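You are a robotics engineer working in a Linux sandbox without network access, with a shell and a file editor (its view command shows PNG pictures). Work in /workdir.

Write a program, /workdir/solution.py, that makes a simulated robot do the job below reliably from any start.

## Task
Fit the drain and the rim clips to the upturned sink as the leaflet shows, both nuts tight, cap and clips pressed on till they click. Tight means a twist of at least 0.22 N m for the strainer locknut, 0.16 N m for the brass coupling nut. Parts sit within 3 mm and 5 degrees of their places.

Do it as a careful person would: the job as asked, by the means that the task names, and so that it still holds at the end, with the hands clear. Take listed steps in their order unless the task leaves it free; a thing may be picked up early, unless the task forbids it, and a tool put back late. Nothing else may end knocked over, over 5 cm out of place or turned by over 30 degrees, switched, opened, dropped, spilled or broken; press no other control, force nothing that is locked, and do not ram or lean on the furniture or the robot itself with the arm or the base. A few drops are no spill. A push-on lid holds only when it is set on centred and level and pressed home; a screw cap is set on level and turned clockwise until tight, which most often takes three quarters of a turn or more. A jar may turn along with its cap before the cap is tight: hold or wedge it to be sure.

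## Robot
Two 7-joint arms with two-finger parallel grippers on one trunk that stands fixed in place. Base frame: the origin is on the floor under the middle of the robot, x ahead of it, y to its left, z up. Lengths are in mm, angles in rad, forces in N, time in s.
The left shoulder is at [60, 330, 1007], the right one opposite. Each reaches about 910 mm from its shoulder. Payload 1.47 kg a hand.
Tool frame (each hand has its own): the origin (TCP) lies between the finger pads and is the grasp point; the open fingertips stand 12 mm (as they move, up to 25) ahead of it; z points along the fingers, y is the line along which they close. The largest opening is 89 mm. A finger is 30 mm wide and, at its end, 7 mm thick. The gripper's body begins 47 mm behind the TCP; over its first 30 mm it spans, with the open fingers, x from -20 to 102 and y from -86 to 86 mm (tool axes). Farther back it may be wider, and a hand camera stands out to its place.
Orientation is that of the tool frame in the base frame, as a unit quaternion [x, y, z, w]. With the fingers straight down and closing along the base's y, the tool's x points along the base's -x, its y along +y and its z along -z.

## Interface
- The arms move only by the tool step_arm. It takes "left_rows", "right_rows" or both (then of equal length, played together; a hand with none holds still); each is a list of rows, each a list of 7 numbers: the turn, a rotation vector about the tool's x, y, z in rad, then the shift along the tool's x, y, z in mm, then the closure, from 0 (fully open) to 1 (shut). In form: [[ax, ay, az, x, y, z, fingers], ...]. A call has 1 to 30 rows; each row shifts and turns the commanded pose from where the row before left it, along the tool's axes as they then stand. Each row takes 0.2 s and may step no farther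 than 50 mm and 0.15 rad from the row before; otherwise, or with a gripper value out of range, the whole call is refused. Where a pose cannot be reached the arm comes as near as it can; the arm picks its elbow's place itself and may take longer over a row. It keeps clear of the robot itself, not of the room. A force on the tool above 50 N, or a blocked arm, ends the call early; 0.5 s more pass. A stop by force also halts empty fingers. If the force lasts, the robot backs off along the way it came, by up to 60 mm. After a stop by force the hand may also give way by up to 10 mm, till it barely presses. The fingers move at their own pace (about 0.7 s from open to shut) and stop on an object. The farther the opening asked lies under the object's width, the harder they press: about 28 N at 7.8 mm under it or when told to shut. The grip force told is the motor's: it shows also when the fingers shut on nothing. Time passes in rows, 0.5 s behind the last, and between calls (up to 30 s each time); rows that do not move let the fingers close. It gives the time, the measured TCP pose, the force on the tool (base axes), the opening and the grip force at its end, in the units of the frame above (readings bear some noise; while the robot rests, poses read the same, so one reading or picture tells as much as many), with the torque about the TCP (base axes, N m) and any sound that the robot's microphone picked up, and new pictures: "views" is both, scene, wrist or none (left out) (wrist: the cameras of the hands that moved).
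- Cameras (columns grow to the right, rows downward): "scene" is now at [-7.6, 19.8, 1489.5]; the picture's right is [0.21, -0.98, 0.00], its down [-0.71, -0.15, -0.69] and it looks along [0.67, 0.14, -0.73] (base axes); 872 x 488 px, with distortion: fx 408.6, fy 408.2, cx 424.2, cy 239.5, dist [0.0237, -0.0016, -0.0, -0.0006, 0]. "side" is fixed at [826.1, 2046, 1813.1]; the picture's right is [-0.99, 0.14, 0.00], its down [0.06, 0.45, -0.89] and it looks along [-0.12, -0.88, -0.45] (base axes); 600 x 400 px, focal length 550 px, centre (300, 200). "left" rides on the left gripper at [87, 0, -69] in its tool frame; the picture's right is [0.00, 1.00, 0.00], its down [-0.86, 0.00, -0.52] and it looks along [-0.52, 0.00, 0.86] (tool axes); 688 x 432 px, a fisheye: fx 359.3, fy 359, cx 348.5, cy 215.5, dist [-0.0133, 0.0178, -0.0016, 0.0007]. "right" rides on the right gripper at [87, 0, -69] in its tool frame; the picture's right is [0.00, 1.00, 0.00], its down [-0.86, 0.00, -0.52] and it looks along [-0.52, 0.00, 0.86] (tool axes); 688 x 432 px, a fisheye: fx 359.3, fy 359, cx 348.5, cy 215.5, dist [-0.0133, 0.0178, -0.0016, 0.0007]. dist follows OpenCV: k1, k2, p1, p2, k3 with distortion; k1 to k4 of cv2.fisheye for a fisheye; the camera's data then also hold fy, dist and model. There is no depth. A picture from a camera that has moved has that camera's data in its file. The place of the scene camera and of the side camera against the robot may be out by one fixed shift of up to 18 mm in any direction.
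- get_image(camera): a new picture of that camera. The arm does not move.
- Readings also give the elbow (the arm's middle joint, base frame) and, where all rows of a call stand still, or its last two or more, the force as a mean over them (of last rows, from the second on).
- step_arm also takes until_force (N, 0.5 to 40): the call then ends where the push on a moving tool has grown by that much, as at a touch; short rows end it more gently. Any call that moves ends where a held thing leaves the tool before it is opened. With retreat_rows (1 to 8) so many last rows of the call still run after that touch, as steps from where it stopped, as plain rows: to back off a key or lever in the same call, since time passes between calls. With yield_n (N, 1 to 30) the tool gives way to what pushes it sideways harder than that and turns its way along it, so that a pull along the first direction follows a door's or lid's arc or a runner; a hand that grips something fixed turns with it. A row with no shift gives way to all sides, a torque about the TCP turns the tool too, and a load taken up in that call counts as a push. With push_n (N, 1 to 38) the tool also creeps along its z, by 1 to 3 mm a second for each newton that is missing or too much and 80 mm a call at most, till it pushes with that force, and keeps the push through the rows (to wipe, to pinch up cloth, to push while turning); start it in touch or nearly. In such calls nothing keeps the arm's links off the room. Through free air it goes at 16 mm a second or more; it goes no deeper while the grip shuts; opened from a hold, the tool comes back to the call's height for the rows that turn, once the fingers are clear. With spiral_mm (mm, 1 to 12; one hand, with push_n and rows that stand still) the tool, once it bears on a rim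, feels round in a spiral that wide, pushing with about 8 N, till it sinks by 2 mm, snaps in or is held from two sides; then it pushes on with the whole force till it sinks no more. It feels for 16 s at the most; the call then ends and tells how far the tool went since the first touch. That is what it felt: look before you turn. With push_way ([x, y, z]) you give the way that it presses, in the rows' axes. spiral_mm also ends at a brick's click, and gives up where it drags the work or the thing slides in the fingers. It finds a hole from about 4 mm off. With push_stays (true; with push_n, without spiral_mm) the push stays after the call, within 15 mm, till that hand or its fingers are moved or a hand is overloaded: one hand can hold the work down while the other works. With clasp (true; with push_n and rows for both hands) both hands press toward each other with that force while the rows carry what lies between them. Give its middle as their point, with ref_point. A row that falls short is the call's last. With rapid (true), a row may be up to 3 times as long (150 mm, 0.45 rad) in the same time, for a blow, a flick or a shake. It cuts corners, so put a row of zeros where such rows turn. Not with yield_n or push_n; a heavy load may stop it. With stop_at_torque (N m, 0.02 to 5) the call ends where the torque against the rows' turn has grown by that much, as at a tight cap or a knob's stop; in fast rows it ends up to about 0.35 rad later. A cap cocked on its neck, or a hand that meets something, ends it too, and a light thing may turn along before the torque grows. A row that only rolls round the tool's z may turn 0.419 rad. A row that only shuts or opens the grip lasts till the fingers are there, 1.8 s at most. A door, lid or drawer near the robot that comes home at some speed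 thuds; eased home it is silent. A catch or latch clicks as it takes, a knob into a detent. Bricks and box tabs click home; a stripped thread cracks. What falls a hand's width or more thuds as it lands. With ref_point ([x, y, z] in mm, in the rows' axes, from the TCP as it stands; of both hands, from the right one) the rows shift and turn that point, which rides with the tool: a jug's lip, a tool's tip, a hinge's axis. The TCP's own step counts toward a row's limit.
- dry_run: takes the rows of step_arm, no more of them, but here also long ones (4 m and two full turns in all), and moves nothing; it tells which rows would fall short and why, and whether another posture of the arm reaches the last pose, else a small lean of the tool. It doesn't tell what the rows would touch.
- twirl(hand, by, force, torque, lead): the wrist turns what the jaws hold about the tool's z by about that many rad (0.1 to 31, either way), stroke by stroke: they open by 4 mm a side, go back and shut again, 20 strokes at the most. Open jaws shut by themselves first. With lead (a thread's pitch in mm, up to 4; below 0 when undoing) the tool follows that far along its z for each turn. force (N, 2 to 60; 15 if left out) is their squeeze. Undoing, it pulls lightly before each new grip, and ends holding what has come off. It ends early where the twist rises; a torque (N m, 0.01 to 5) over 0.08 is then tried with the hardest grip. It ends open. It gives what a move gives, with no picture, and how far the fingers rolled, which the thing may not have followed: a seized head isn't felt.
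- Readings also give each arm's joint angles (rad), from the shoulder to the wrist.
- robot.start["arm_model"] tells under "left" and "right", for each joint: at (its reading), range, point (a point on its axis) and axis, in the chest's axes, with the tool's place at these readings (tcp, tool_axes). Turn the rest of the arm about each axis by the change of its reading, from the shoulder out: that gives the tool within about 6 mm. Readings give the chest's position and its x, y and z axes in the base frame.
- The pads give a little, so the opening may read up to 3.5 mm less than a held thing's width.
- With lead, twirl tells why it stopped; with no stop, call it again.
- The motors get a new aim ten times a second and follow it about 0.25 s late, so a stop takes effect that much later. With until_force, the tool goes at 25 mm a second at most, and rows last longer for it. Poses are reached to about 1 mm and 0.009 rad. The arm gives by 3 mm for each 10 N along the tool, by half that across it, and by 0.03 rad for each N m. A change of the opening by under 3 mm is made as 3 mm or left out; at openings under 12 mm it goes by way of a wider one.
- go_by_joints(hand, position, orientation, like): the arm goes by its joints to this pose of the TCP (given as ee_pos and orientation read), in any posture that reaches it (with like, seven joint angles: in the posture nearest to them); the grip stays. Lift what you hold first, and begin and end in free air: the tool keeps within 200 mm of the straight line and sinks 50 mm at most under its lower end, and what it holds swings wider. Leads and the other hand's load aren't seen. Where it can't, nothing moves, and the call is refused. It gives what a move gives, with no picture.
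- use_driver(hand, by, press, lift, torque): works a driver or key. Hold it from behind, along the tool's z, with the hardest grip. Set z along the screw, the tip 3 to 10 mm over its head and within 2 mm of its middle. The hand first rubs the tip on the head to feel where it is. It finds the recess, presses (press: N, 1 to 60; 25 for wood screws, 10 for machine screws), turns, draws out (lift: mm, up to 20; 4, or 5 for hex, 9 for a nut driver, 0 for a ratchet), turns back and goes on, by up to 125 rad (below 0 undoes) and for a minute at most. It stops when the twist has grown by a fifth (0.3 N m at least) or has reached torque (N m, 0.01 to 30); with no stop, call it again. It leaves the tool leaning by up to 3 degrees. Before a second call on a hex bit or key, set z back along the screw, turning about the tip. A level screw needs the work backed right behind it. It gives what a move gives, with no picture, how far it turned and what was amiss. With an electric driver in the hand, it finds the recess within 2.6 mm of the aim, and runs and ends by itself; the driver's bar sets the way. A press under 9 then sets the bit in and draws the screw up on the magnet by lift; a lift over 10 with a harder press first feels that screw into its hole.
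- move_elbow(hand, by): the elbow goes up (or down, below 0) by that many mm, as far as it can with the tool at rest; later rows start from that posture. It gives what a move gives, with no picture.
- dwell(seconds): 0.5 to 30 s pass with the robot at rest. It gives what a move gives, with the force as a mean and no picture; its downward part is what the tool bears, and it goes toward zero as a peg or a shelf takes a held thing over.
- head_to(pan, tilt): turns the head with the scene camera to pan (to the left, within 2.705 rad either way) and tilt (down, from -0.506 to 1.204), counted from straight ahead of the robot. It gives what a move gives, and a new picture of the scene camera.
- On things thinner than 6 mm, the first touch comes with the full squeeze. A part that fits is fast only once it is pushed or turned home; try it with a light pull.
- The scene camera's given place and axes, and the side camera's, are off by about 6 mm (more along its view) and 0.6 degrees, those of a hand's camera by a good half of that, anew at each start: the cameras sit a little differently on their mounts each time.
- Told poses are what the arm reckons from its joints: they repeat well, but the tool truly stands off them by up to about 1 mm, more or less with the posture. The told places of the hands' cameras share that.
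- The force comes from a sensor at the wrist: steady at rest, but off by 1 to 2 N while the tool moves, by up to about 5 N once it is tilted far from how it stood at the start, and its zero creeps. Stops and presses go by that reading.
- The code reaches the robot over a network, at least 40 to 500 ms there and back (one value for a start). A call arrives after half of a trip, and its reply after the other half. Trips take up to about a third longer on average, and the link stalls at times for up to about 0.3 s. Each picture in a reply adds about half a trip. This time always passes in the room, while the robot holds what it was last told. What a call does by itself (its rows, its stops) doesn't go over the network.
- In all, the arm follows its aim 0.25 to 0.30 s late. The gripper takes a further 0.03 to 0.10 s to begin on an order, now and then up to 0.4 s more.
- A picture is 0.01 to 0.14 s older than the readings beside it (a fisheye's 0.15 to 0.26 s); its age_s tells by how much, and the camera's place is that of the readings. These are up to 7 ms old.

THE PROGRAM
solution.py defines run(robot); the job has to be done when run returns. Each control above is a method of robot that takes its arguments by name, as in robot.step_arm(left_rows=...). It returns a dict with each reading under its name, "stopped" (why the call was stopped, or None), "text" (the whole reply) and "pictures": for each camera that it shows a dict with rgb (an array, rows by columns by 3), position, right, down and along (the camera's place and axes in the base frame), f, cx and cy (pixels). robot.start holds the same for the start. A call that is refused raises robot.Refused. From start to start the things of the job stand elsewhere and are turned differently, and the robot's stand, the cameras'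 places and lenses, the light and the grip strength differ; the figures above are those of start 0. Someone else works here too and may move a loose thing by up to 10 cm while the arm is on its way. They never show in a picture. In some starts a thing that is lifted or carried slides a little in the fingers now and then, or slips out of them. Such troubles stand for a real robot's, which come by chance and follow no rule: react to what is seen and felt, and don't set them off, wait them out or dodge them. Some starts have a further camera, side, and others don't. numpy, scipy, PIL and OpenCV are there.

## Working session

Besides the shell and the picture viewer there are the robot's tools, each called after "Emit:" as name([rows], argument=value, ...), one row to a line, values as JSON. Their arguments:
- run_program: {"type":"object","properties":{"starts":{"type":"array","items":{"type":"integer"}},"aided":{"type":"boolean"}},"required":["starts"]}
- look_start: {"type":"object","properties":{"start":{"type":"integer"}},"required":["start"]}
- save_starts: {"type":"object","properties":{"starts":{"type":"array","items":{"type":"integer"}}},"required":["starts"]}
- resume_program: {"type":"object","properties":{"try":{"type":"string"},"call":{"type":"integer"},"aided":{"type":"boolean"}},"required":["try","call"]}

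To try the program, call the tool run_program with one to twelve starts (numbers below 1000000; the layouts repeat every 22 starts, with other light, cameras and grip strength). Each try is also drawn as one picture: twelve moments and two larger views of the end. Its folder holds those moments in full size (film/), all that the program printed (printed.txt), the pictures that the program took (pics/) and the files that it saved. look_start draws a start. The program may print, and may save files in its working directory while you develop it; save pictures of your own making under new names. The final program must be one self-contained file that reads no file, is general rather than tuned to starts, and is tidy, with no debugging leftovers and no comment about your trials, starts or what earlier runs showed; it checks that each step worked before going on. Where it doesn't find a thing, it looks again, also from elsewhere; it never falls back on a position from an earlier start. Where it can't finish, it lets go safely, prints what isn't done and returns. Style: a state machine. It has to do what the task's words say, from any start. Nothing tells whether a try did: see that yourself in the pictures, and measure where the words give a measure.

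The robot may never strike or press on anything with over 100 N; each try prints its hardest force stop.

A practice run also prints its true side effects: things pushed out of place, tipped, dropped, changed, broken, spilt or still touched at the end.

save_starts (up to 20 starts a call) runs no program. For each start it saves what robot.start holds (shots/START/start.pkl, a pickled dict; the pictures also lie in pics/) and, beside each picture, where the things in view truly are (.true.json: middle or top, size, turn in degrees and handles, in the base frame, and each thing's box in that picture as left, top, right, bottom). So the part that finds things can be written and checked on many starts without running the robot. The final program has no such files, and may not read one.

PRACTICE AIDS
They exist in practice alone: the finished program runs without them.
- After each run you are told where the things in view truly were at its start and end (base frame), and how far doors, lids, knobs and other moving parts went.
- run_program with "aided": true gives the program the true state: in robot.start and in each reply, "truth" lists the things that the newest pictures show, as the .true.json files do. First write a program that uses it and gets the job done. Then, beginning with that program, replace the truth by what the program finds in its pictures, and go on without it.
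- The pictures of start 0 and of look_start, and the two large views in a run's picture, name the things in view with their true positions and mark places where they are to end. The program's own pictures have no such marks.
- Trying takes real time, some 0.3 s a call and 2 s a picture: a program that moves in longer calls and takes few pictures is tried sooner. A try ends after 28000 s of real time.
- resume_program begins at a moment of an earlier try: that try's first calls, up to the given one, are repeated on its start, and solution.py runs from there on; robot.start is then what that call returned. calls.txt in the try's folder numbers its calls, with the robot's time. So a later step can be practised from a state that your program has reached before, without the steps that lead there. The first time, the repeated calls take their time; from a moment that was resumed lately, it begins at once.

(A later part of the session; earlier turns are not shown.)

```bash
cd /workdir; cut -c1-170 runs/013_start1/printed.txt | grep -v "^   look\|^ *$\|begin\|plan$\|release$\|inspect$" | tail -n +148 | head -100; for s in 0 1 3 5 7 8 13 18; do echo "== $s"; grep "^!!" runs/013_start$s/printed.txt | uniq -c | cut -c1-150; done
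```

```text
   feel left 9.7 [ 704.3  129.  1007.8] f [ 0.2 -0.2  0.8]  
   > 726.9 ['heard: snap'] 
   press 26 5.2 [ -1.6  -0.2 -32.5] [ 703.8  128.8 1006.7] clicks 1
   on_place cap [708.1 132.6 968.4] sl 1 sc 0.90 err [-0.9  1.6 -0.6] tilt 0
cap fitted
733 approach right 26/15/0 w 28 c 1.3 stage
   study rim clip [ 761.7 -114.4  758.7] sl 90 sc 0.78 err [-0.3  1.6 -0.3] tilt 90
739 grasp
   feel left 0.0 [ 772.9 -108.7  779.5] f [-2.4 -0.4  3.5]  
   shut 28 27.9
750 set_down
   feel left 2.7 [ 599.6 -193.   780.3] f [ 0.5 -0.1  0.4] part [ 601.7 -200.6    6.3]
759 approach right 105/-30/0 w 28 c 1.1 
   study rim clip [ 596.5 -181.4  758.8] sl 90 sc 0.57 err [ 0.5 -0.4 -0.2] tilt 90
768 grasp
   feel left 0.0 [ 593.9 -173.1  781. ] f [ 0.2 -0.1  0.1]  
   shut 28 27.9
777 carry
   in hand rim clip [766.1 -35.  802.7] sl 0 sc 0.76 err [ 1.1  1.  -0.3] tilt 0 slid [-0.6  0.6 -0.3] [-0.  -0.3  0.1]
   sight True [710.8 132.1 752. ] -1.2 [[709.0, 131.0, 824.0]]
782 align
   in hand rim clip [766.2  -2.4 791.1] sl 3 sc 0.72 err [ 0.2  1.6 -0.9] tilt 3 slid [-0.1 -0.1  0.2] [-0.1 -0.2  0.1]
   sight True [710.8 132.9 752. ] -1.1 [[709.0, 131.0, 824.0]]
788 insert
   feel left 1.5 [766.2 -25.2 785.5] f [ 0.4 -0.5  0.5] part [768.4  -2.6   4.1]
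   on_place rim clip [768.   -2.7 777.1] sl 0 sc 0.74 err [0.  1.3 0.1] tilt 0
798 press_home
   feel left 8.5 [765.5  -5.2 827.4] f [0.1 0.  0.5]  
   > 812.4 ['heard: snap'] 
   press 26 5.5 [ -4.7  -1.5 -28. ] [764.9  -5.6 826.1] clicks 2
   on_place rim clip [768.3  -2.3 776.1] sl 1 sc 0.77 err [-0.7  0.7  0.1] tilt 0
rim clip fitted
820 approach right -35/0/0 w 28 c 0.9 stage
   study rim clip [ 761.9 -217.5  758.7] sl 90 sc 0.55 err [-0.1  1.5 -0.3] tilt 90
828 grasp
   feel left 0.0 [ 755.2 -212.6  777.2] f [-0.1 -0.1  0.3]  
   shut 28 27.9
838 set_down
   feel left 3.2 [ 586.7 -181.6  777.8] f [-0.3 -0.2  0.4] part [ 574.3 -184.8    6.8]
847 approach right 15/-30/0 w 28 c 0.0 
   study rim clip [ 594.3 -179.7  759. ] sl 90 sc 0.63 err [-0.7  1.3 -0. ] tilt 90
850 grasp
   feel left 0.0 [ 601.9 -177.7  781.2] f [0.1 0.3 0.2]  
   shut 28 27.9
857 carry
   in hand rim clip [647.3 -31.5 800. ] sl 1 sc 0.77 err [-0.7  2.5 -4. ] tilt 0 slid [-2.9 -0.2  2.5] [-0.1 -1.5  0.3]
   sight True [710.5 131.  752. ] -1.0 [[709.0, 132.0, 824.0]]
864 align
   in hand rim clip [648.1  -2.5 790.7] sl 0 sc 0.74 err [ 0.1  2.5 -4.3] tilt 1 slid [-0.3  0.1  0.3] [-0.  0.  0.]
   sight True [710.8 130.9 752. ] -1.1 [[709.0, 132.0, 824.0]]
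870 insert
   feel left 0.0 [648.1 -25.3 784.7] f [0.1 1.3 0.7] part [648.5  -1.5   0.5]
   on_place rim clip [648.8  -2.9 778.2] sl 0 sc 0.76 err [-0.2  0.1  1.2] tilt 0
881 press_home
   feel left 7.3 [646.   -5.2 827.3] f [ 0.3 -0.6  0.2]  
   > 893.9 ['heard: snap'] 
   press 26 5.4 [ -3.6  -0.7 -19. ] [645.9  -5.1 826.3] clicks 3
   on_place rim clip [648.8  -2.7 777.7] sl 0 sc 0.74 err [-0.2  0.3  1.7] tilt 0
rim clip fitted
901 search
   survey rim cl [ 499.  -134.5] 0.40; rim cl [684.5 511.5] 0.82; rim cl [668.1 539.8] 0.81
911 approach left -33/0/0 w 28 c 1.1 stage
   study rim clip [685.  512.3 758.8] sl 90 sc 0.79 err [-0.   0.3 -0.2] tilt 90
924 grasp
   feel left 0.0 [699.7 503.1 777.6] f [-0.2  0.6 -0.1]  
   shut 28 27.9
932 set_down
   feel left 2.9 [645.5 495.7 777.6] f [-0.1  0.7  0. ] part [644.6 499.    6.6]
942 approach left -75/-30/0 w 28 c 1.1 
   study rim clip [649.6 480.6 758.9] sl 90 sc 0.66 err [-0.4  1.6 -0.1] tilt 90
950 grasp
   feel left 0.0 [652.6 472.1 782.6] f [ 0.2  0.3 -0.1]  
   shut 28 27.9
959 carry
   in hand rim clip [770.4 295.5 805.3] sl 12 sc 0.75 err [ 0.4 -0.5 -1.7] tilt 12 slid [-0.3 -0.4  0.3] [-0.1 -0.2 -0. ]
   sight True [706.9 134.3 752. ] -1.3 [[709.0, 132.0, 824.0]]
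965 align
   in hand rim clip [765.8 266.8 793.4] sl 12 sc 0.69 err [ 0.8 -0.2 -1.6] tilt 12 slid [ 0.1 -0.1  0.3] [ 0.  -0.3  0.1]
   sight True [706.8 134.1 752. ] -1.3 [[709.0, 132.0, 824.0]]
971 insert
   feel left 2.1 [764.  290.5 788. ] f [ 1.1  1.7 -1.6] part [770.4 266.6   6.5]
   on_place rim clip [769.3 266.8 775.7] sl 1 sc 0.73 err [ 0.3 -0.2 -1.3] tilt 0
982 press_home
   feel left 10.8 [762.7 272.5 825.3] f [0.4 2.1 0. ]  
   > 995.4 ['heard: snap'] 
   press 26 4.6 [ -4.4   1.1 -23.5] [762.5 272.4 824.2] clicks 1
   on_place rim clip [769.1 267.2 776. ] sl 1 sc 0.74 err [ 0.1  0.2 -0. ] tilt 0
rim clip fitted
1003 approach left -44/-30/0 w 28 c 2.4 
   study rim clip [668.5 540.3 758.9] sl 90 sc 0.68 err [-0.5  0.3 -0.1] tilt 90
1011 grasp
   feel left 0.0 [673.4 535.1 782. ] f [ 0.1  0.4 -0.4]  
   shut 28 27.9
1021 carry
   in hand rim clip [643.4 301.4 802. ] sl 1 sc 0.73 err [-0.6  0.4 -1. ] tilt 1 slid [-0.3  0.5  0.2] [ 0.  -0.6  0.1]
   sight True [706.3 132.5 752. ] -1.1 [[709.0, 132.0, 824.0]]
1027 align
   in hand rim clip [643.3 267.3 790. ] sl 1 sc 0.71 err [ 0.3  0.3 -1. ] tilt 1 slid [-0.1 -0.5  0.2] [ 0.  -0.4 -0. ]
   sight True [706.1 132.2 752. ] -1.2 [[709.0, 132.0, 824.0]]
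1033 insert
== 0
      1 !! rubber gasket, grasp: the fingers did not get hold of it
      1 !! rubber gasket, inspect: the arm fell short
      1 !! fibre ring, inspect: the arm fell short
      1 !! locknut, carry: it slipped out of the fingers
      1 !! locknut, approach: it is not where it was seen
      1 !! coupling nut, wind_nut: the fingers did not get hold of it
      1 !! rim clip, approach: its pose is not clear
      1 !! rim clip, inspect: the arm fell short
      2 !! rim clip, approach: the arm fell short
      1 !! rim clip, approach: its pose is not clear
      1 !! rim clip, insert: the arm fell short
      1 !! rim clip, set_down: the arm fell short
      1 !! rim clip, insert: the arm fell short
      1 !! rim clip, carry: the arm fell short
      1 !! rim clip, give_up: the arm fell short
== 1
      1 !! coupling nut, wind_nut: the fingers did not get hold of it
      1 !! cap, approach: its pose is not clear
      1 !! rim clip, insert: it does not go on
== 3
      1 !! rubber gasket, inspect: the arm fell short
      1 !! locknut, inspect: the arm fell short
      4 !! flanged washer, grasp: the fingers did not get hold of it
      1 !! flanged washer, approach: its pose is not clear
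      3 !! flanged washer, plan: there is no way to get hold of it
      1 !! flanged washer, approach: its pose is not clear
== 5
      6 !! rubber gasket, press_ring: it does not go down
      1 !! rubber gasket, inspect: the arm fell short
      9 !! coupling nut, insert: the arm fell short
      1 !! coupling nut, give_up: the arm fell short
== 7
      1 !! rubber gasket, carry: it slipped out of the fingers
      1 !! rubber gasket, inspect: the arm fell short
      1 !! fibre ring, press_ring: it does not go down
      1 !! coupling nut, wind_nut: the fingers did not get hold of it
      2 !! cap, insert: it does not go on
      1 !! rim clip, inspect: the arm fell short
      1 !! rim clip, grasp: the fingers did not get hold of it
      1 !! rim clip, approach: it is not where it was seen
== 8
      1 !! rubber gasket, inspect: the arm fell short
      5 !! flanged washer, grasp: the fingers did not get hold of it
      2 !! flanged washer, approach: its pose is not clear
      1 !! flanged washer, grasp: the fingers did not get hold of it
      1 !! flanged washer, approach: its pose is not clear
== 13
      1 !! rubber gasket, inspect: the arm fell short
      6 !! flanged washer, grasp: the fingers did not get hold of it
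      1 !! flanged washer, approach: its pose is not clear
      2 !! flanged washer, grasp: the fingers did not get hold of it
== 18
      2 !! rubber gasket, press_ring: it does not go down
      1 !! rubber gasket, inspect: the arm fell short
      1 !! fibre ring, inspect: the arm fell short
      1 !! coupling nut, wind_nut: the fingers did not get hold of it
      2 !! rim clip, inspect: the arm fell short
      1 !! rim clip, insert: the arm fell short
      1 !! rim clip, carry: the arm fell short
      1 !! rim clip, insert: the arm fell short
      1 !! rim clip, carry: the arm fell short
      1 !! rim clip, insert: the arm fell short
      1 !! rim clip, set_down: the arm fell short
      1 !! rim clip, insert: the arm fell short
      1 !! rim clip, carry: the arm fell short
      1 !! rim clip, give_up: the arm fell short
      1 !! rim clip, finish: the arm fell short
```

```bash
cd /workdir; f(){ cut -c1-150 runs/013_start$1/printed.txt | grep -v "^ *$" | grep -B$3 -A$4 -m${5:-1} "$2"; echo ....; }; f 3 "gasket, inspect: the arm" 8 5; f 3 "washer, grasp" 28 0; f 5 "press_ring: it" 8 22;  f 5 "insert: the arm" 8 0
```

```text
58 inspect
   look 5 l [709.8  80.5 930.4] -15/0/0
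   on_place rubber gasket [710.   81.3 873.8] sl 3 sc 0.77 err [-0.   0.3 -1.2] tilt 4
62 press_ring
   feel left 22.2 [710.5  80.  897.4] f [-0.2  0.   0.1]  
   push 15 [ -0.  -0. -10.] [711.   79.8 879.5] f [-0.4 -0.1  6.3] gap 53.3 clicks 0
   push 26 [ -0.  -0. -10.] [710.9  79.5 877.8] f [-10.7   3.2  26. ] gap 53.3 clicks 0
76 inspect
!! rubber gasket, inspect: the arm fell short
78 recover
81 inspect
   look 6 l [710.5  80.9 929.7] -15/0/0
   on_place rubber gasket [711.   80.4 853.9] sl 1 sc 0.75 err [ 0.   0.4 -0.1] tilt 0
rubber gasket fitted
....
1745 set_down
   feel left 2.8 [686.3 399.2 789.1] f [0.9 0.4 0.6] part [686.5 399.3   7.7]
1752 plan
1752 approach left 3/0/0 w 33 c 0.0 
   look 96 l [686.6 399.3 849.3] 3/0/0
   study flanged washer [686.8 399.5 765.9] sl 0 sc 0.86 err [-0.2  0.5 -0.1] tilt 0
1754 grasp
   feel left 0.0 [687.3 399.1 788.7] f [0.7 0.4 0.3]  
   shut 33 31.9
1763 carry
1763 set_down
   feel left 3.0 [686.9 399.2 788.9] f [0.8 0.4 0.7] part [686.4 399.    7.8]
1770 plan
1770 approach left 12/0/0 w 33 c 0.0 
   look 97 l [686.3 400.5 849.1] 13/0/0
   study flanged washer [686.5 399.1 766. ] sl 0 sc 0.85 err [-0.5  0.1 -0. ] tilt 0
1773 grasp
   feel left 0.0 [686.4 399.3 789. ] f [0.7 0.1 0.3]  
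   shut 33 32.9
1781 carry
1781 set_down
   feel left 3.3 [686.9 400.2 789.5] f [0.8 0.2 0.9] part [686.7 400.1   8.1]
1788 plan
1788 approach left 3/0/0 w 33 c 0.0 
   look 98 l [686.6 398.3 848.5] 3/0/0
   study flanged washer [688.  405.8 766. ] sl 0 sc 0.53 err [ 1.  -1.2  2. ] tilt 18
1791 grasp
   feel left 0.0 [688.5 406.8 789.4] f [0.8 0.3 0.7]  
!! flanged washer, grasp: the fingers did not get hold of it
....
49 inspect
   look 5 l [710.5 180.3 930.7] -15/0/0
   on_place rubber gasket [710.8 179.2 878.9] sl 7 sc 0.84 err [-0.2  0.2 -0.1] tilt 7
52 press_ring
   feel left 26.4 [710.8 180.7 901.6] f [0.1 0.9 1.4]  
   push 15 [ -0.  -0. -10.] [710.4 178.9 899.7] f [-4.5  0.9 14.3] gap 54.4 clicks 0
   push 26 [ -0.  -0. -10.] [710.8 179.  897.1] f [-8.8  1.1 24.5] gap 54.1 clicks 0
   push 38 [ -0.  -0. -10.] [710.8 179.  896.9] f [-15.7   2.1  37.6] gap 54.4 clicks 0
!! rubber gasket, press_ring: it does not go down
66 recover
69 inspect
   look 6 l [710.7 179.8 930.2] -15/0/0
   on_place rubber gasket [710.6 179.9 868.8] sl 8 sc 0.82 err [-0.4 -0.1 -1.2] tilt 17
71 press_ring
   feel left 28.0 [710.5 180.7 902.9] f [0.4 0.2 1.1]  
   push 15 [ -0.  -0. -10.] [710.5 180.8 900.2] f [-4.8  0.7 14.4] gap 54.7 clicks 0
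   push 26 [ -0.  -0. -10.] [711.9 181.1 884.8] f [-12.1   2.2  24.5] gap 56.4 clicks 0
   push 38 [ -0.  -0. -10.] [714.4 180.3 880.7] f [-13.2   2.5  34. ] gap 62.4 clicks 0
!! rubber gasket, press_ring: it does not go down
88 recover
91 inspect
   look 7 l [710.9 179.9 930.7] -15/0/0
   on_place rubber gasket [712.4 179.1 868.6] sl 9 sc 0.81 err [-0.6  0.1 -1.4] tilt 17
95 press_ring
   feel left 22.4 [710.4 180.4 897.7] f [ 0.  -0.3  1.1]  
   push 15 [ -0.  -0. -10.] [710.5 180.3 895.9] f [-7.4  1.9 15.7] gap 54.7 clicks 0
   push 26 [ -0.  -0. -10.] [710.6 180.5 895.6] f [-12.5   3.   25.6] gap 54.4 clicks 0
   push 38 [ -0.  -0. -10.] [710.6 180.5 895.5] f [-19.9   4.4  39.1] gap 55.3 clicks 0
!! rubber gasket, press_ring: it does not go down
111 recover
113 inspect
....
   look 32 r [ 655.2  125.5 1014.9] 45/60/0
   in hand coupling nut [662.8 133.2 998.3] sl 0 sc 0.82 err [-0.2 -0.8  0.3] tilt 0 slid [-0.1  0.  -0. ] [0.  0.4 0.1]
   sight True [709.8 180.3 752. ] -0.1 [[711.0, 180.0, 824.0]]
528 align
   look 33 r [ 688.   158.8 1007.1] 45/60/0
   in hand coupling nut [695.6 166.6 990.4] sl 1 sc 0.79 err [-0.4  0.6 -0.6] tilt 0 slid [-0.1 -0.   0.1] [0.  0.2 0. ]
   sight True [709.4 180.7 752. ] -0.1 [[711.0, 180.0, 824.0]]
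534 insert
!! coupling nut, insert: the arm fell short
....
```

```bash
cd /workdir; ls; wc -l src/*.py dev/*.py; cat src/s1.py
```

```text
__pycache__
dev
pics
runs
shots
solution.py
src
start0
tools_list.py
   378 src/s1.py
   230 src/s2.py
   197 src/s3.py
   392 src/s4.py
   508 src/s5.py
   123 dev/base.py
    31 dev/e1.py
    32 dev/e2.py
    22 dev/e3.py
    34 dev/e4.py
    60 dev/e5.py
   105 dev/e6.py
   144 dev/e7.py
     4 dev/e8.py
    12 dev/e9.py
   128 dev/geo.py
    68 dev/hooks.py
    15 dev/layouts.py
    56 dev/lib.py
    18 dev/mont.py
    11 dev/show.py
    50 dev/smoke.py
  2618 total
"""Fits the drain and the rim clips to an upturned sink, in the leaflet's order.

Parts are found by fitting their outlines to the pictures of the hand cameras.
A state machine (class Job) fetches each one, sets it on, fastens and checks it.
Lengths are in mm, forces in N, angles in rad unless a name or a note says degrees.
"""
from dataclasses import dataclass, field
from functools import lru_cache
from itertools import product

import cv2
import numpy as np
from numpy.lib.stride_tricks import sliding_window_view
from scipy.ndimage import gaussian_filter1d, maximum_filter1d
from scipy.spatial.transform import Rotation

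X, Y, Z = np.eye(3)
DEG = np.pi / 180


# ---------------------------------------------------------------- poses

def turn(vector):
    """The rotation matrix of a rotation vector."""
    return cv2.Rodrigues(np.asarray(vector, float))[0]


def turn_of(matrix):
    return Rotation.from_matrix(matrix[:3, :3]).as_rotvec()


def pose(place=(0, 0, 0), axes=None):
    result = np.eye(4)
    result[:3, 3] = place
    if axes is not None:
        result[:3, :3] = axes
    return result


def inverse(at):
    return pose(-at[:3, :3].T @ at[:3, 3], at[:3, :3].T)


def apply(at, points):
    return np.asarray(points, float) @ at[:3, :3].T + at[:3, 3]


def shifted(at, by):
    return pose(at[:3, 3] + by, at[:3, :3])


def turned(at, vector, pivot):
    spin = turn(vector)
    return pose(pivot + spin @ (at[:3, 3] - pivot), spin @ at[:3, :3])


def length(vector):
    return float(np.linalg.norm(vector))


def unit(vectors):
    return vectors / (np.linalg.norm(vectors, axis=-1, keepdims=True) + 1e-9)


def wrap(angle):
    return (angle + np.pi) % (2 * np.pi) - np.pi


def slant(at):
    """The angle between a pose's z and the vertical."""
    return float(np.arccos(np.clip(at[2, 2], -1, 1)))


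def tool_axes(heading, tilt, lean=0.0):
    """Fingers down and the camera toward heading; tilt raises the fingers that way."""
    return turn(heading * Z) @ turn(lean * X) @ turn(-tilt * Y) @ np.diag([1.0, -1.0, -1.0])


def tool_angles(at):
    """The heading, tilt and lean that tool_axes takes."""
    heading, lean = np.arctan2(at[0, 1], -at[1, 1]), np.arcsin(np.clip(-at[2, 1], -1, 1))
    fingers = (turn(heading * Z) @ turn(lean * X)).T @ at[:3, 2]
    return np.array([heading, np.arctan2(fingers[0], -fingers[2]), lean])


# ---------------------------------------------------------------- solids

GRAZE = 0.15    # a line of sight that cuts a solid by less than this still passes


def spaced(low, high, step):
    return np.linspace(low, high, int(np.ceil((high - low) / step)) + 1)


def span(eye, rays, low, high):
    """Where rays enter and leave a slab, as shares of their length."""
    rays = np.where(np.abs(rays) < 1e-9, 1e-9, rays)
    first, second = (low + GRAZE - eye) / rays, (high - GRAZE - eye) / rays
    return np.minimum(first, second), np.maximum(first, second)


class Box:
    def __init__(self, low, high, rounded=0.0):
        self.low, self.high = np.minimum(low, high) * 1.0, np.maximum(low, high) * 1.0
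        self.rounded = rounded

    def distance(self, points):
        out = np.maximum(self.low - points, points - self.high) + self.rounded
        return (np.linalg.norm(np.maximum(out, 0), axis=-1)
                + np.minimum(out.max(-1), 0) - self.rounded)

    def hides(self, eye, points):
        enter, leave = span(eye, points - eye, self.low, self.high)
        return np.maximum(enter.max(-1), 0) < np.minimum(leave.min(-1), 1)

    def roof(self, points):
        inside = ((points[..., :2] >= self.low[:2]) & (points[..., :2] <= self.high[:2])).all(-1)
        return np.where(inside, self.high[2], -BOARD_THICK)

    def skin(self, step):
        axes = [spaced(low, high, step) for low, high in zip(self.low, self.high)]
        grid = np.stack(np.meshgrid(*axes), -1).reshape(-1, 3)
        return grid[((grid == self.low) | (grid == self.high)).any(1)]

    def edges(self, step):
        corners = [np.array(c) for c in product(*zip(self.low, self.high))]
        return [line(a, b, step) for a, b in product(corners, corners)
                if (a != b).sum() == 1 and (a <= b).all()]


class Tube:
    """A ring or, with no bore, a cylinder about z."""

    def __init__(self, bore, radius, foot, top):
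        self.bore, self.radius, self.foot, self.top = bore, radius, foot, top

    def distance(self, points):
        r = np.hypot(points[..., 0], points[..., 1])
        across = np.maximum(r - self.radius, self.bore - r) if self.bore else r - self.radius
        along = np.maximum(self.foot - points[..., 2], points[..., 2] - self.top)
        return (np.hypot(np.maximum(across, 0), np.maximum(along, 0))
                + np.minimum(np.maximum(across, along), 0))

    def hides(self, eye, points):
        rays = points - eye
        enter, leave = span(eye[2], rays[:, 2], self.foot, self.top)
        enter, leave, flat = np.maximum(enter, 0), np.minimum(leave, 1), rays[:, :2]
        nearest = np.clip(-(flat @ eye[:2]) / ((flat ** 2).sum(1) + 1e-9), enter, leave)
        r = np.linalg.norm(eye[:2] + np.stack([nearest, enter, leave])[..., None] * flat, axis=-1)
        return (enter < leave) & (r[0] < self.radius - GRAZE) & (r.max(0) > self.bore + GRAZE)

    def roof(self, points):
        return np.where(np.hypot(points[..., 0], points[..., 1]) <= self.radius, self.top, -BOARD_THICK)

    def skin(self, step):
        return np.concatenate([circle(self.radius, z, step)[:, :3]
                               for z in spaced(self.foot, self.top, step)])

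    def flanks(self, eye, step):
        """The two lines along which the side is seen edge on."""
        half = np.arccos(min(1.0, self.radius / (length(eye[:2]) + 1e-9)))
        angles = np.arctan2(eye[1], eye[0]) + np.array([-half, half]) if half else []
        feet = [self.radius * np.array([np.cos(a), np.sin(a), 0]) for a in angles]
        return [line(f + self.foot * Z, f + self.top * Z, step) for f in feet]


def line(start, end, step):
    """Outline points are rows of a place and a tangent."""
    start, way = np.asarray(start, float), np.subtract(end, start)
    count = max(1, round(length(way) / step))
    shares = (np.arange(count)[:, None] + 0.5) / count
    return np.hstack([start + shares * way, np.tile(unit(way), (count, 1))])


def circle(radius, z, step):
    count = 4 * max(2, round(np.pi * radius / step / 2))
    angle = np.arange(count) * 2 * np.pi / count
    cos, sin, zero = np.cos(angle), np.sin(angle), 0 * angle
    return np.stack([radius * cos, radius * sin, zero + z, -sin, cos, zero], 1)


class Shape:
    """Solids, the edges that show in a picture, and points of a known colour."""

    def __init__(self, solids, edges=(), flanked=(), colours=None):
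        self.solids, self.edges, self.flanked = list(solids), list(edges), list(flanked)
        self.colours = colours or {}

    def distance(self, points):
        return np.min([solid.distance(points) for solid in self.solids], axis=0)

    def hides(self, eye, points):
        return np.any([solid.hides(eye, points) for solid in self.solids], axis=0)

    def outline(self, eye):
        flanks = [side for tube in self.flanked for side in tube.flanks(eye, 2.5)]
        return np.concatenate(self.edges + flanks)


# ---------------------------------------------------------------- the gripper

WIDEST = 88.8
CAMERA_PLACE = np.array([86.6, 0.0, -69.4])
CAMERA_AXES = np.array([[0, 1, 0], [-0.8566, 0, -0.516], [-0.516, 0, 0.8566]]).T
PAD_HALF, PAD_THICK, PAD_LONG = 15.0, 7.7, 26.0


def tip_of(gap):
    """How far the fingertips stand ahead of the TCP at an opening."""
    return float(np.sqrt(55 ** 2 - (gap / 2 - 8.3) ** 2) - 29.8)


def finger_boxes(gap):
    tip, inner = tip_of(gap), gap / 2
    return [Box([-PAD_HALF, side * inner, tip - back], [PAD_HALF, side * (inner + thick), tip - front])
            for side in (1, -1) for thick, front, back in ((PAD_THICK, 0, 18), (14, 18, 40))]


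def linkage_box(gap):
    return Box([-16, -gap / 2 - 33, -47], [16, gap / 2 + 33, tip_of(gap) - 40])


@lru_cache(maxsize=None)
def gripper_points(gap):
    """Points on the fingers and their links, and on the body and the wrist, in the tool frame."""
    half = gap / 2 + 41
    fingers = [box.skin(5) for box in finger_boxes(gap)] + [linkage_box(gap).skin(10)]
    body = [Box([-20, -half, -77], [40, half, -47]).skin(20), Box([40, -35, -95], [102, 35, -47]).skin(20),
            Tube(0, 52, -260, -77).skin(30)]
    return np.concatenate(fingers), np.concatenate(body)


def finger_outline(gap):
    """The edges of the fingertips that stand out against the room."""
    tip, half, edges = tip_of(gap) - 1.1, 14.77, []
    for side in (1, -1):
        inner, outer = side * (gap / 2 + 0.29), side * (gap / 2 + 7.91)
        for start, end, step in (([-half, inner, tip - 28], [-half, inner, tip - 4], 2),
                                 ([4 - half, inner, tip], [half - 4, inner, tip], 2),
                                 ([half, inner + 2 * side, tip], [half, outer - side, tip], 1),
                                 ([half, outer, tip - 2], [half, outer, tip - 10], 1.4)):
            edges.append(line(start, end, step) * [1, 1, 1, side, side, side])
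    return np.concatenate(edges)


# ---------------------------------------------------------------- the kit

# Heights are counted from the board's top, places from the middle of the sink.
BOARD_TOP, BOARD_THICK, BOARD_HALF = 752.0, 12.0, (165.0, 430.0)
FLANGE_HALF, FLANGE_TOP, BASIN_TOP = 147.0, 3.0, 100.0
THREAD_TOP, SEAT, DRAIN_TOP = 123.0, 142.0, 145.0
MOUTH = [(15.9, SEAT + 0.6), (21, DRAIN_TOP), (23, DRAIN_TOP)]    # radius and height of its rims
TABS = [np.array([x, y, FLANGE_TOP]) for y in (-134.0, 134.0) for x in (60.0, -60.0)]


def tab_box(place):
    return Box(place - [16, 1.5, 0], place + [16, 1.5, 12])


def bench_shape():
    """The bench, the board, its rails for the rings and its brackets for the sink."""
    solids = [Box([-190, -800, -60], [500, 640, -BOARD_THICK]),
              Box([-BOARD_HALF[0], -BOARD_HALF[1], -60], [*BOARD_HALF, 0])]
    for (x, y, half), side in product(((-120, 215, 33), (-120, 307, 33), (-25, 215, 33),
                                       (-25, 307, 25)), (12, -12)):
        solids.append(Box([x - half, y + side - 3, -20], [x + half, y + side + 3, 8]))
    for corner in product((1, -1), (1, -1), (1,)):
        solids += [Box(np.multiply(corner, low), np.multiply(corner, [160, 160, 10]))
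                   for low in ([150, 118, -20], [118, 150, -20])]
    return Shape(solids)


def sink_shape():
    half, top = FLANGE_HALF, FLANGE_TOP
    drain = [Tube(16, 25.3, BASIN_TOP - 20, THREAD_TOP), Tube(15.9, 23, THREAD_TOP - 5, SEAT),
             Tube(21, 23, SEAT - 5, DRAIN_TOP)]
    solids = [Box([-half, -half, -20], [half, half, top]),
              Box([-110, -110, -40], [110, 110, BASIN_TOP], 14)] + drain + [tab_box(t) for t in TABS]
    corners = [np.array([x, y, top]) for x, y in ((half, half), (-half, half),
                                                  (-half, -half), (half, -half))]
    rim = [line(a + 0.1 * (b - a), b + 0.1 * (a - b), 4)
           for a, b in zip(corners, corners[1:] + corners[:1])]
    mouth = [circle(radius, z, 2) for radius, z in MOUTH]
    return Shape(solids, rim + mouth, colours={"dim": circle(10, SEAT + 1, 3)[:, :3]})


BENCH, SINK = bench_shape(), sink_shape()
GRID = np.stack(np.meshgrid(np.arange(-200, 201), np.arange(-450, 451), indexing="ij"), -1)
GROUND = BOARD_TOP + np.max([solid.roof(GRID) for solid in BENCH.solids + SINK.solids], axis=0)
LEAFLET = Shape([Box([235, -260, -20], [400, 260, 260])])


def round_shape(tubes, circles, colours, flanked=None):
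    """colours names, for each colour, circles that lie in faces of that colour."""
    patches = {name: np.concatenate([circle(r, z, 7)[:, :3] for r, z in rings])
               for name, rings in colours.items()}
    return Shape(tubes, [circle(r, z, 2.5) for r, z in circles],
                 tubes if flanked is None else flanked, patches)


def ring_shape(bore, radius, height, colour):
    middle = (bore + radius) / 2
    faces = [(middle, 0), (middle, height), (bore, height / 2), (radius, height / 2)]
    return round_shape([Tube(bore, radius, 0, height)], product((bore, radius), (0, height)),
                       {colour: faces})


def clip_shape():
    body = Box([-13.8, -6.8, 0], [13.8, 6.8, 25.8])
    shank, head = Tube(0, 2.5, 25.8, 38.5), Tube(0, 4.1, 38.5, 41.6)
    faces = body.skin(5)
    faces = faces[((faces == body.low) | (faces == body.high)).sum(1) == 1]
    screw = np.concatenate([circle(2.5, z, 2)[:, :3] for z in (30, 34, head.top)])
    corners = [turn(60 * k * DEG * Z) @ (4.8 * X) for k in range(7)]
    hexagon = [line(a + z * Z, b + z * Z, 1.5)
               for a, b in zip(corners, corners[1:]) for z in (head.foot, head.top)]
    return Shape([body, shank, head], body.edges(2.5) + hexagon, [shank],
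                 {"slate": faces, "steel": screw})


@dataclass(eq=False)
class Kind:
    """A kind of part: what it looks like, how it may lie, and where it belongs."""
    name: str
    shape: Shape
    hand: str                # the hand on whose side it is laid out
    home: float              # the height of its foot once it is fitted
    entry: float             # the height of its foot where it meets what it goes onto
    deep: float              # the height of its foot below which it has surely gone on
    stand_off: float         # from how far back the camera sees past it to that place
    rests: tuple = (0,)      # how far it may be tipped over when it lies loose, in degrees
    is_round: bool = True
    skin: np.ndarray = field(init=False)

    def __post_init__(self):
        self.skin = np.concatenate([solid.skin(3.5) for solid in self.shape.solids])
        self.height = self.skin[:, 2].max()
        self.radius = np.hypot(self.skin[:, 0], self.skin[:, 1]).max()
        self.middle = Z * self.height / 2


GASKET = Kind("rubber gasket", ring_shape(26, 30, 4, "black"), "left", 100, 145, 147, 60)
FIBRE = Kind("fibre ring", ring_shape(26, 30, 2, "red"), "left", 104, 145, 120, 60)
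LOCKNUT = Kind("locknut", ring_shape(25.9, 29.5, 13.5, "steel"), "left", 106, 145, 120, 60)
WASHER = Kind("flanged washer", round_shape(
    [Tube(14.4, 20.6, 0, 3), Tube(14.4, 16.6, 0, 12)],
    [(14.4, 0), (20.6, 0), (20.6, 3), (14.4, 12), (16.6, 12)],
    {"steel": [(17.5, 0), (18.6, 3), (15.5, 12), (16.6, 7)]}), "left", 142, 145, 143.3, 55, (0, 180))
TAILPIECE = Kind("tailpiece", round_shape(
    [Tube(17, 18.9, 0, 75), Tube(17, 20.5, 0, 2)],
    [(17, 0), (20.5, 0), (17, 75), (18.9, 75)],
    {"steel": [(18, 75), (18.7, 0)], "dim": [(5, 72), (11, 72), (11, 3)]}),
    "right", 146, 154, 151.5, 95, (0, 90, 180))
BRASS_NUT = Kind("coupling nut", round_shape(
    [Tube(23.8, 27.3, 0, 17), Tube(19.3, 27.3, 15, 17)],
    [(23.8, 0), (27.3, 0), (19.3, 17), (27.3, 17)],
    {"brass": [(21.5, 17), (25, 17), (25.3, 0), (27.3, 8)]}), "right", 134, 221, 148, 65, (0, 90, 180))
CAP = Kind("cap", round_shape(
    [Tube(19.5, 22.3, 0, 17), Tube(0, 22.3, 13, 17)],
    [(19.5, 0), (22.3, 0), (22.3, 17)],
    {"orange": [(6, 17), (13, 17), (19, 17), (21, 0), (22.3, 8), (10, 13)]}),
    "right", 208, 221, 213, 65, (0, 90, 180))
CLIP = Kind("rim clip", clip_shape(), "", FLANGE_TOP, 15, 10, 32, is_round=False)
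DRAIN_PARTS = [GASKET, FIBRE, LOCKNUT, WASHER, TAILPIECE, BRASS_NUT, CAP]


def landmark(kind, place):
    """The edges, in the sink's frame, of what a part goes onto at a place."""
    if kind is CLIP:
        rim = np.array([place[0], np.sign(place[1]) * FLANGE_HALF, FLANGE_TOP])
        return Shape([], tab_box(place).edges(2) + [line(rim - 50 * X, rim + 50 * X, 3)])
    if kind is TAILPIECE:
        rims = [(14.4, kind.entry), (16.6, kind.entry), (23, DRAIN_TOP)]
    elif kind.entry > DRAIN_TOP:
        rims = [(17, kind.entry), (18.9, kind.entry)]
    else:
        rims = MOUTH
    return Shape([], [circle(radius, z, 1.5) for radius, z in rims])
```

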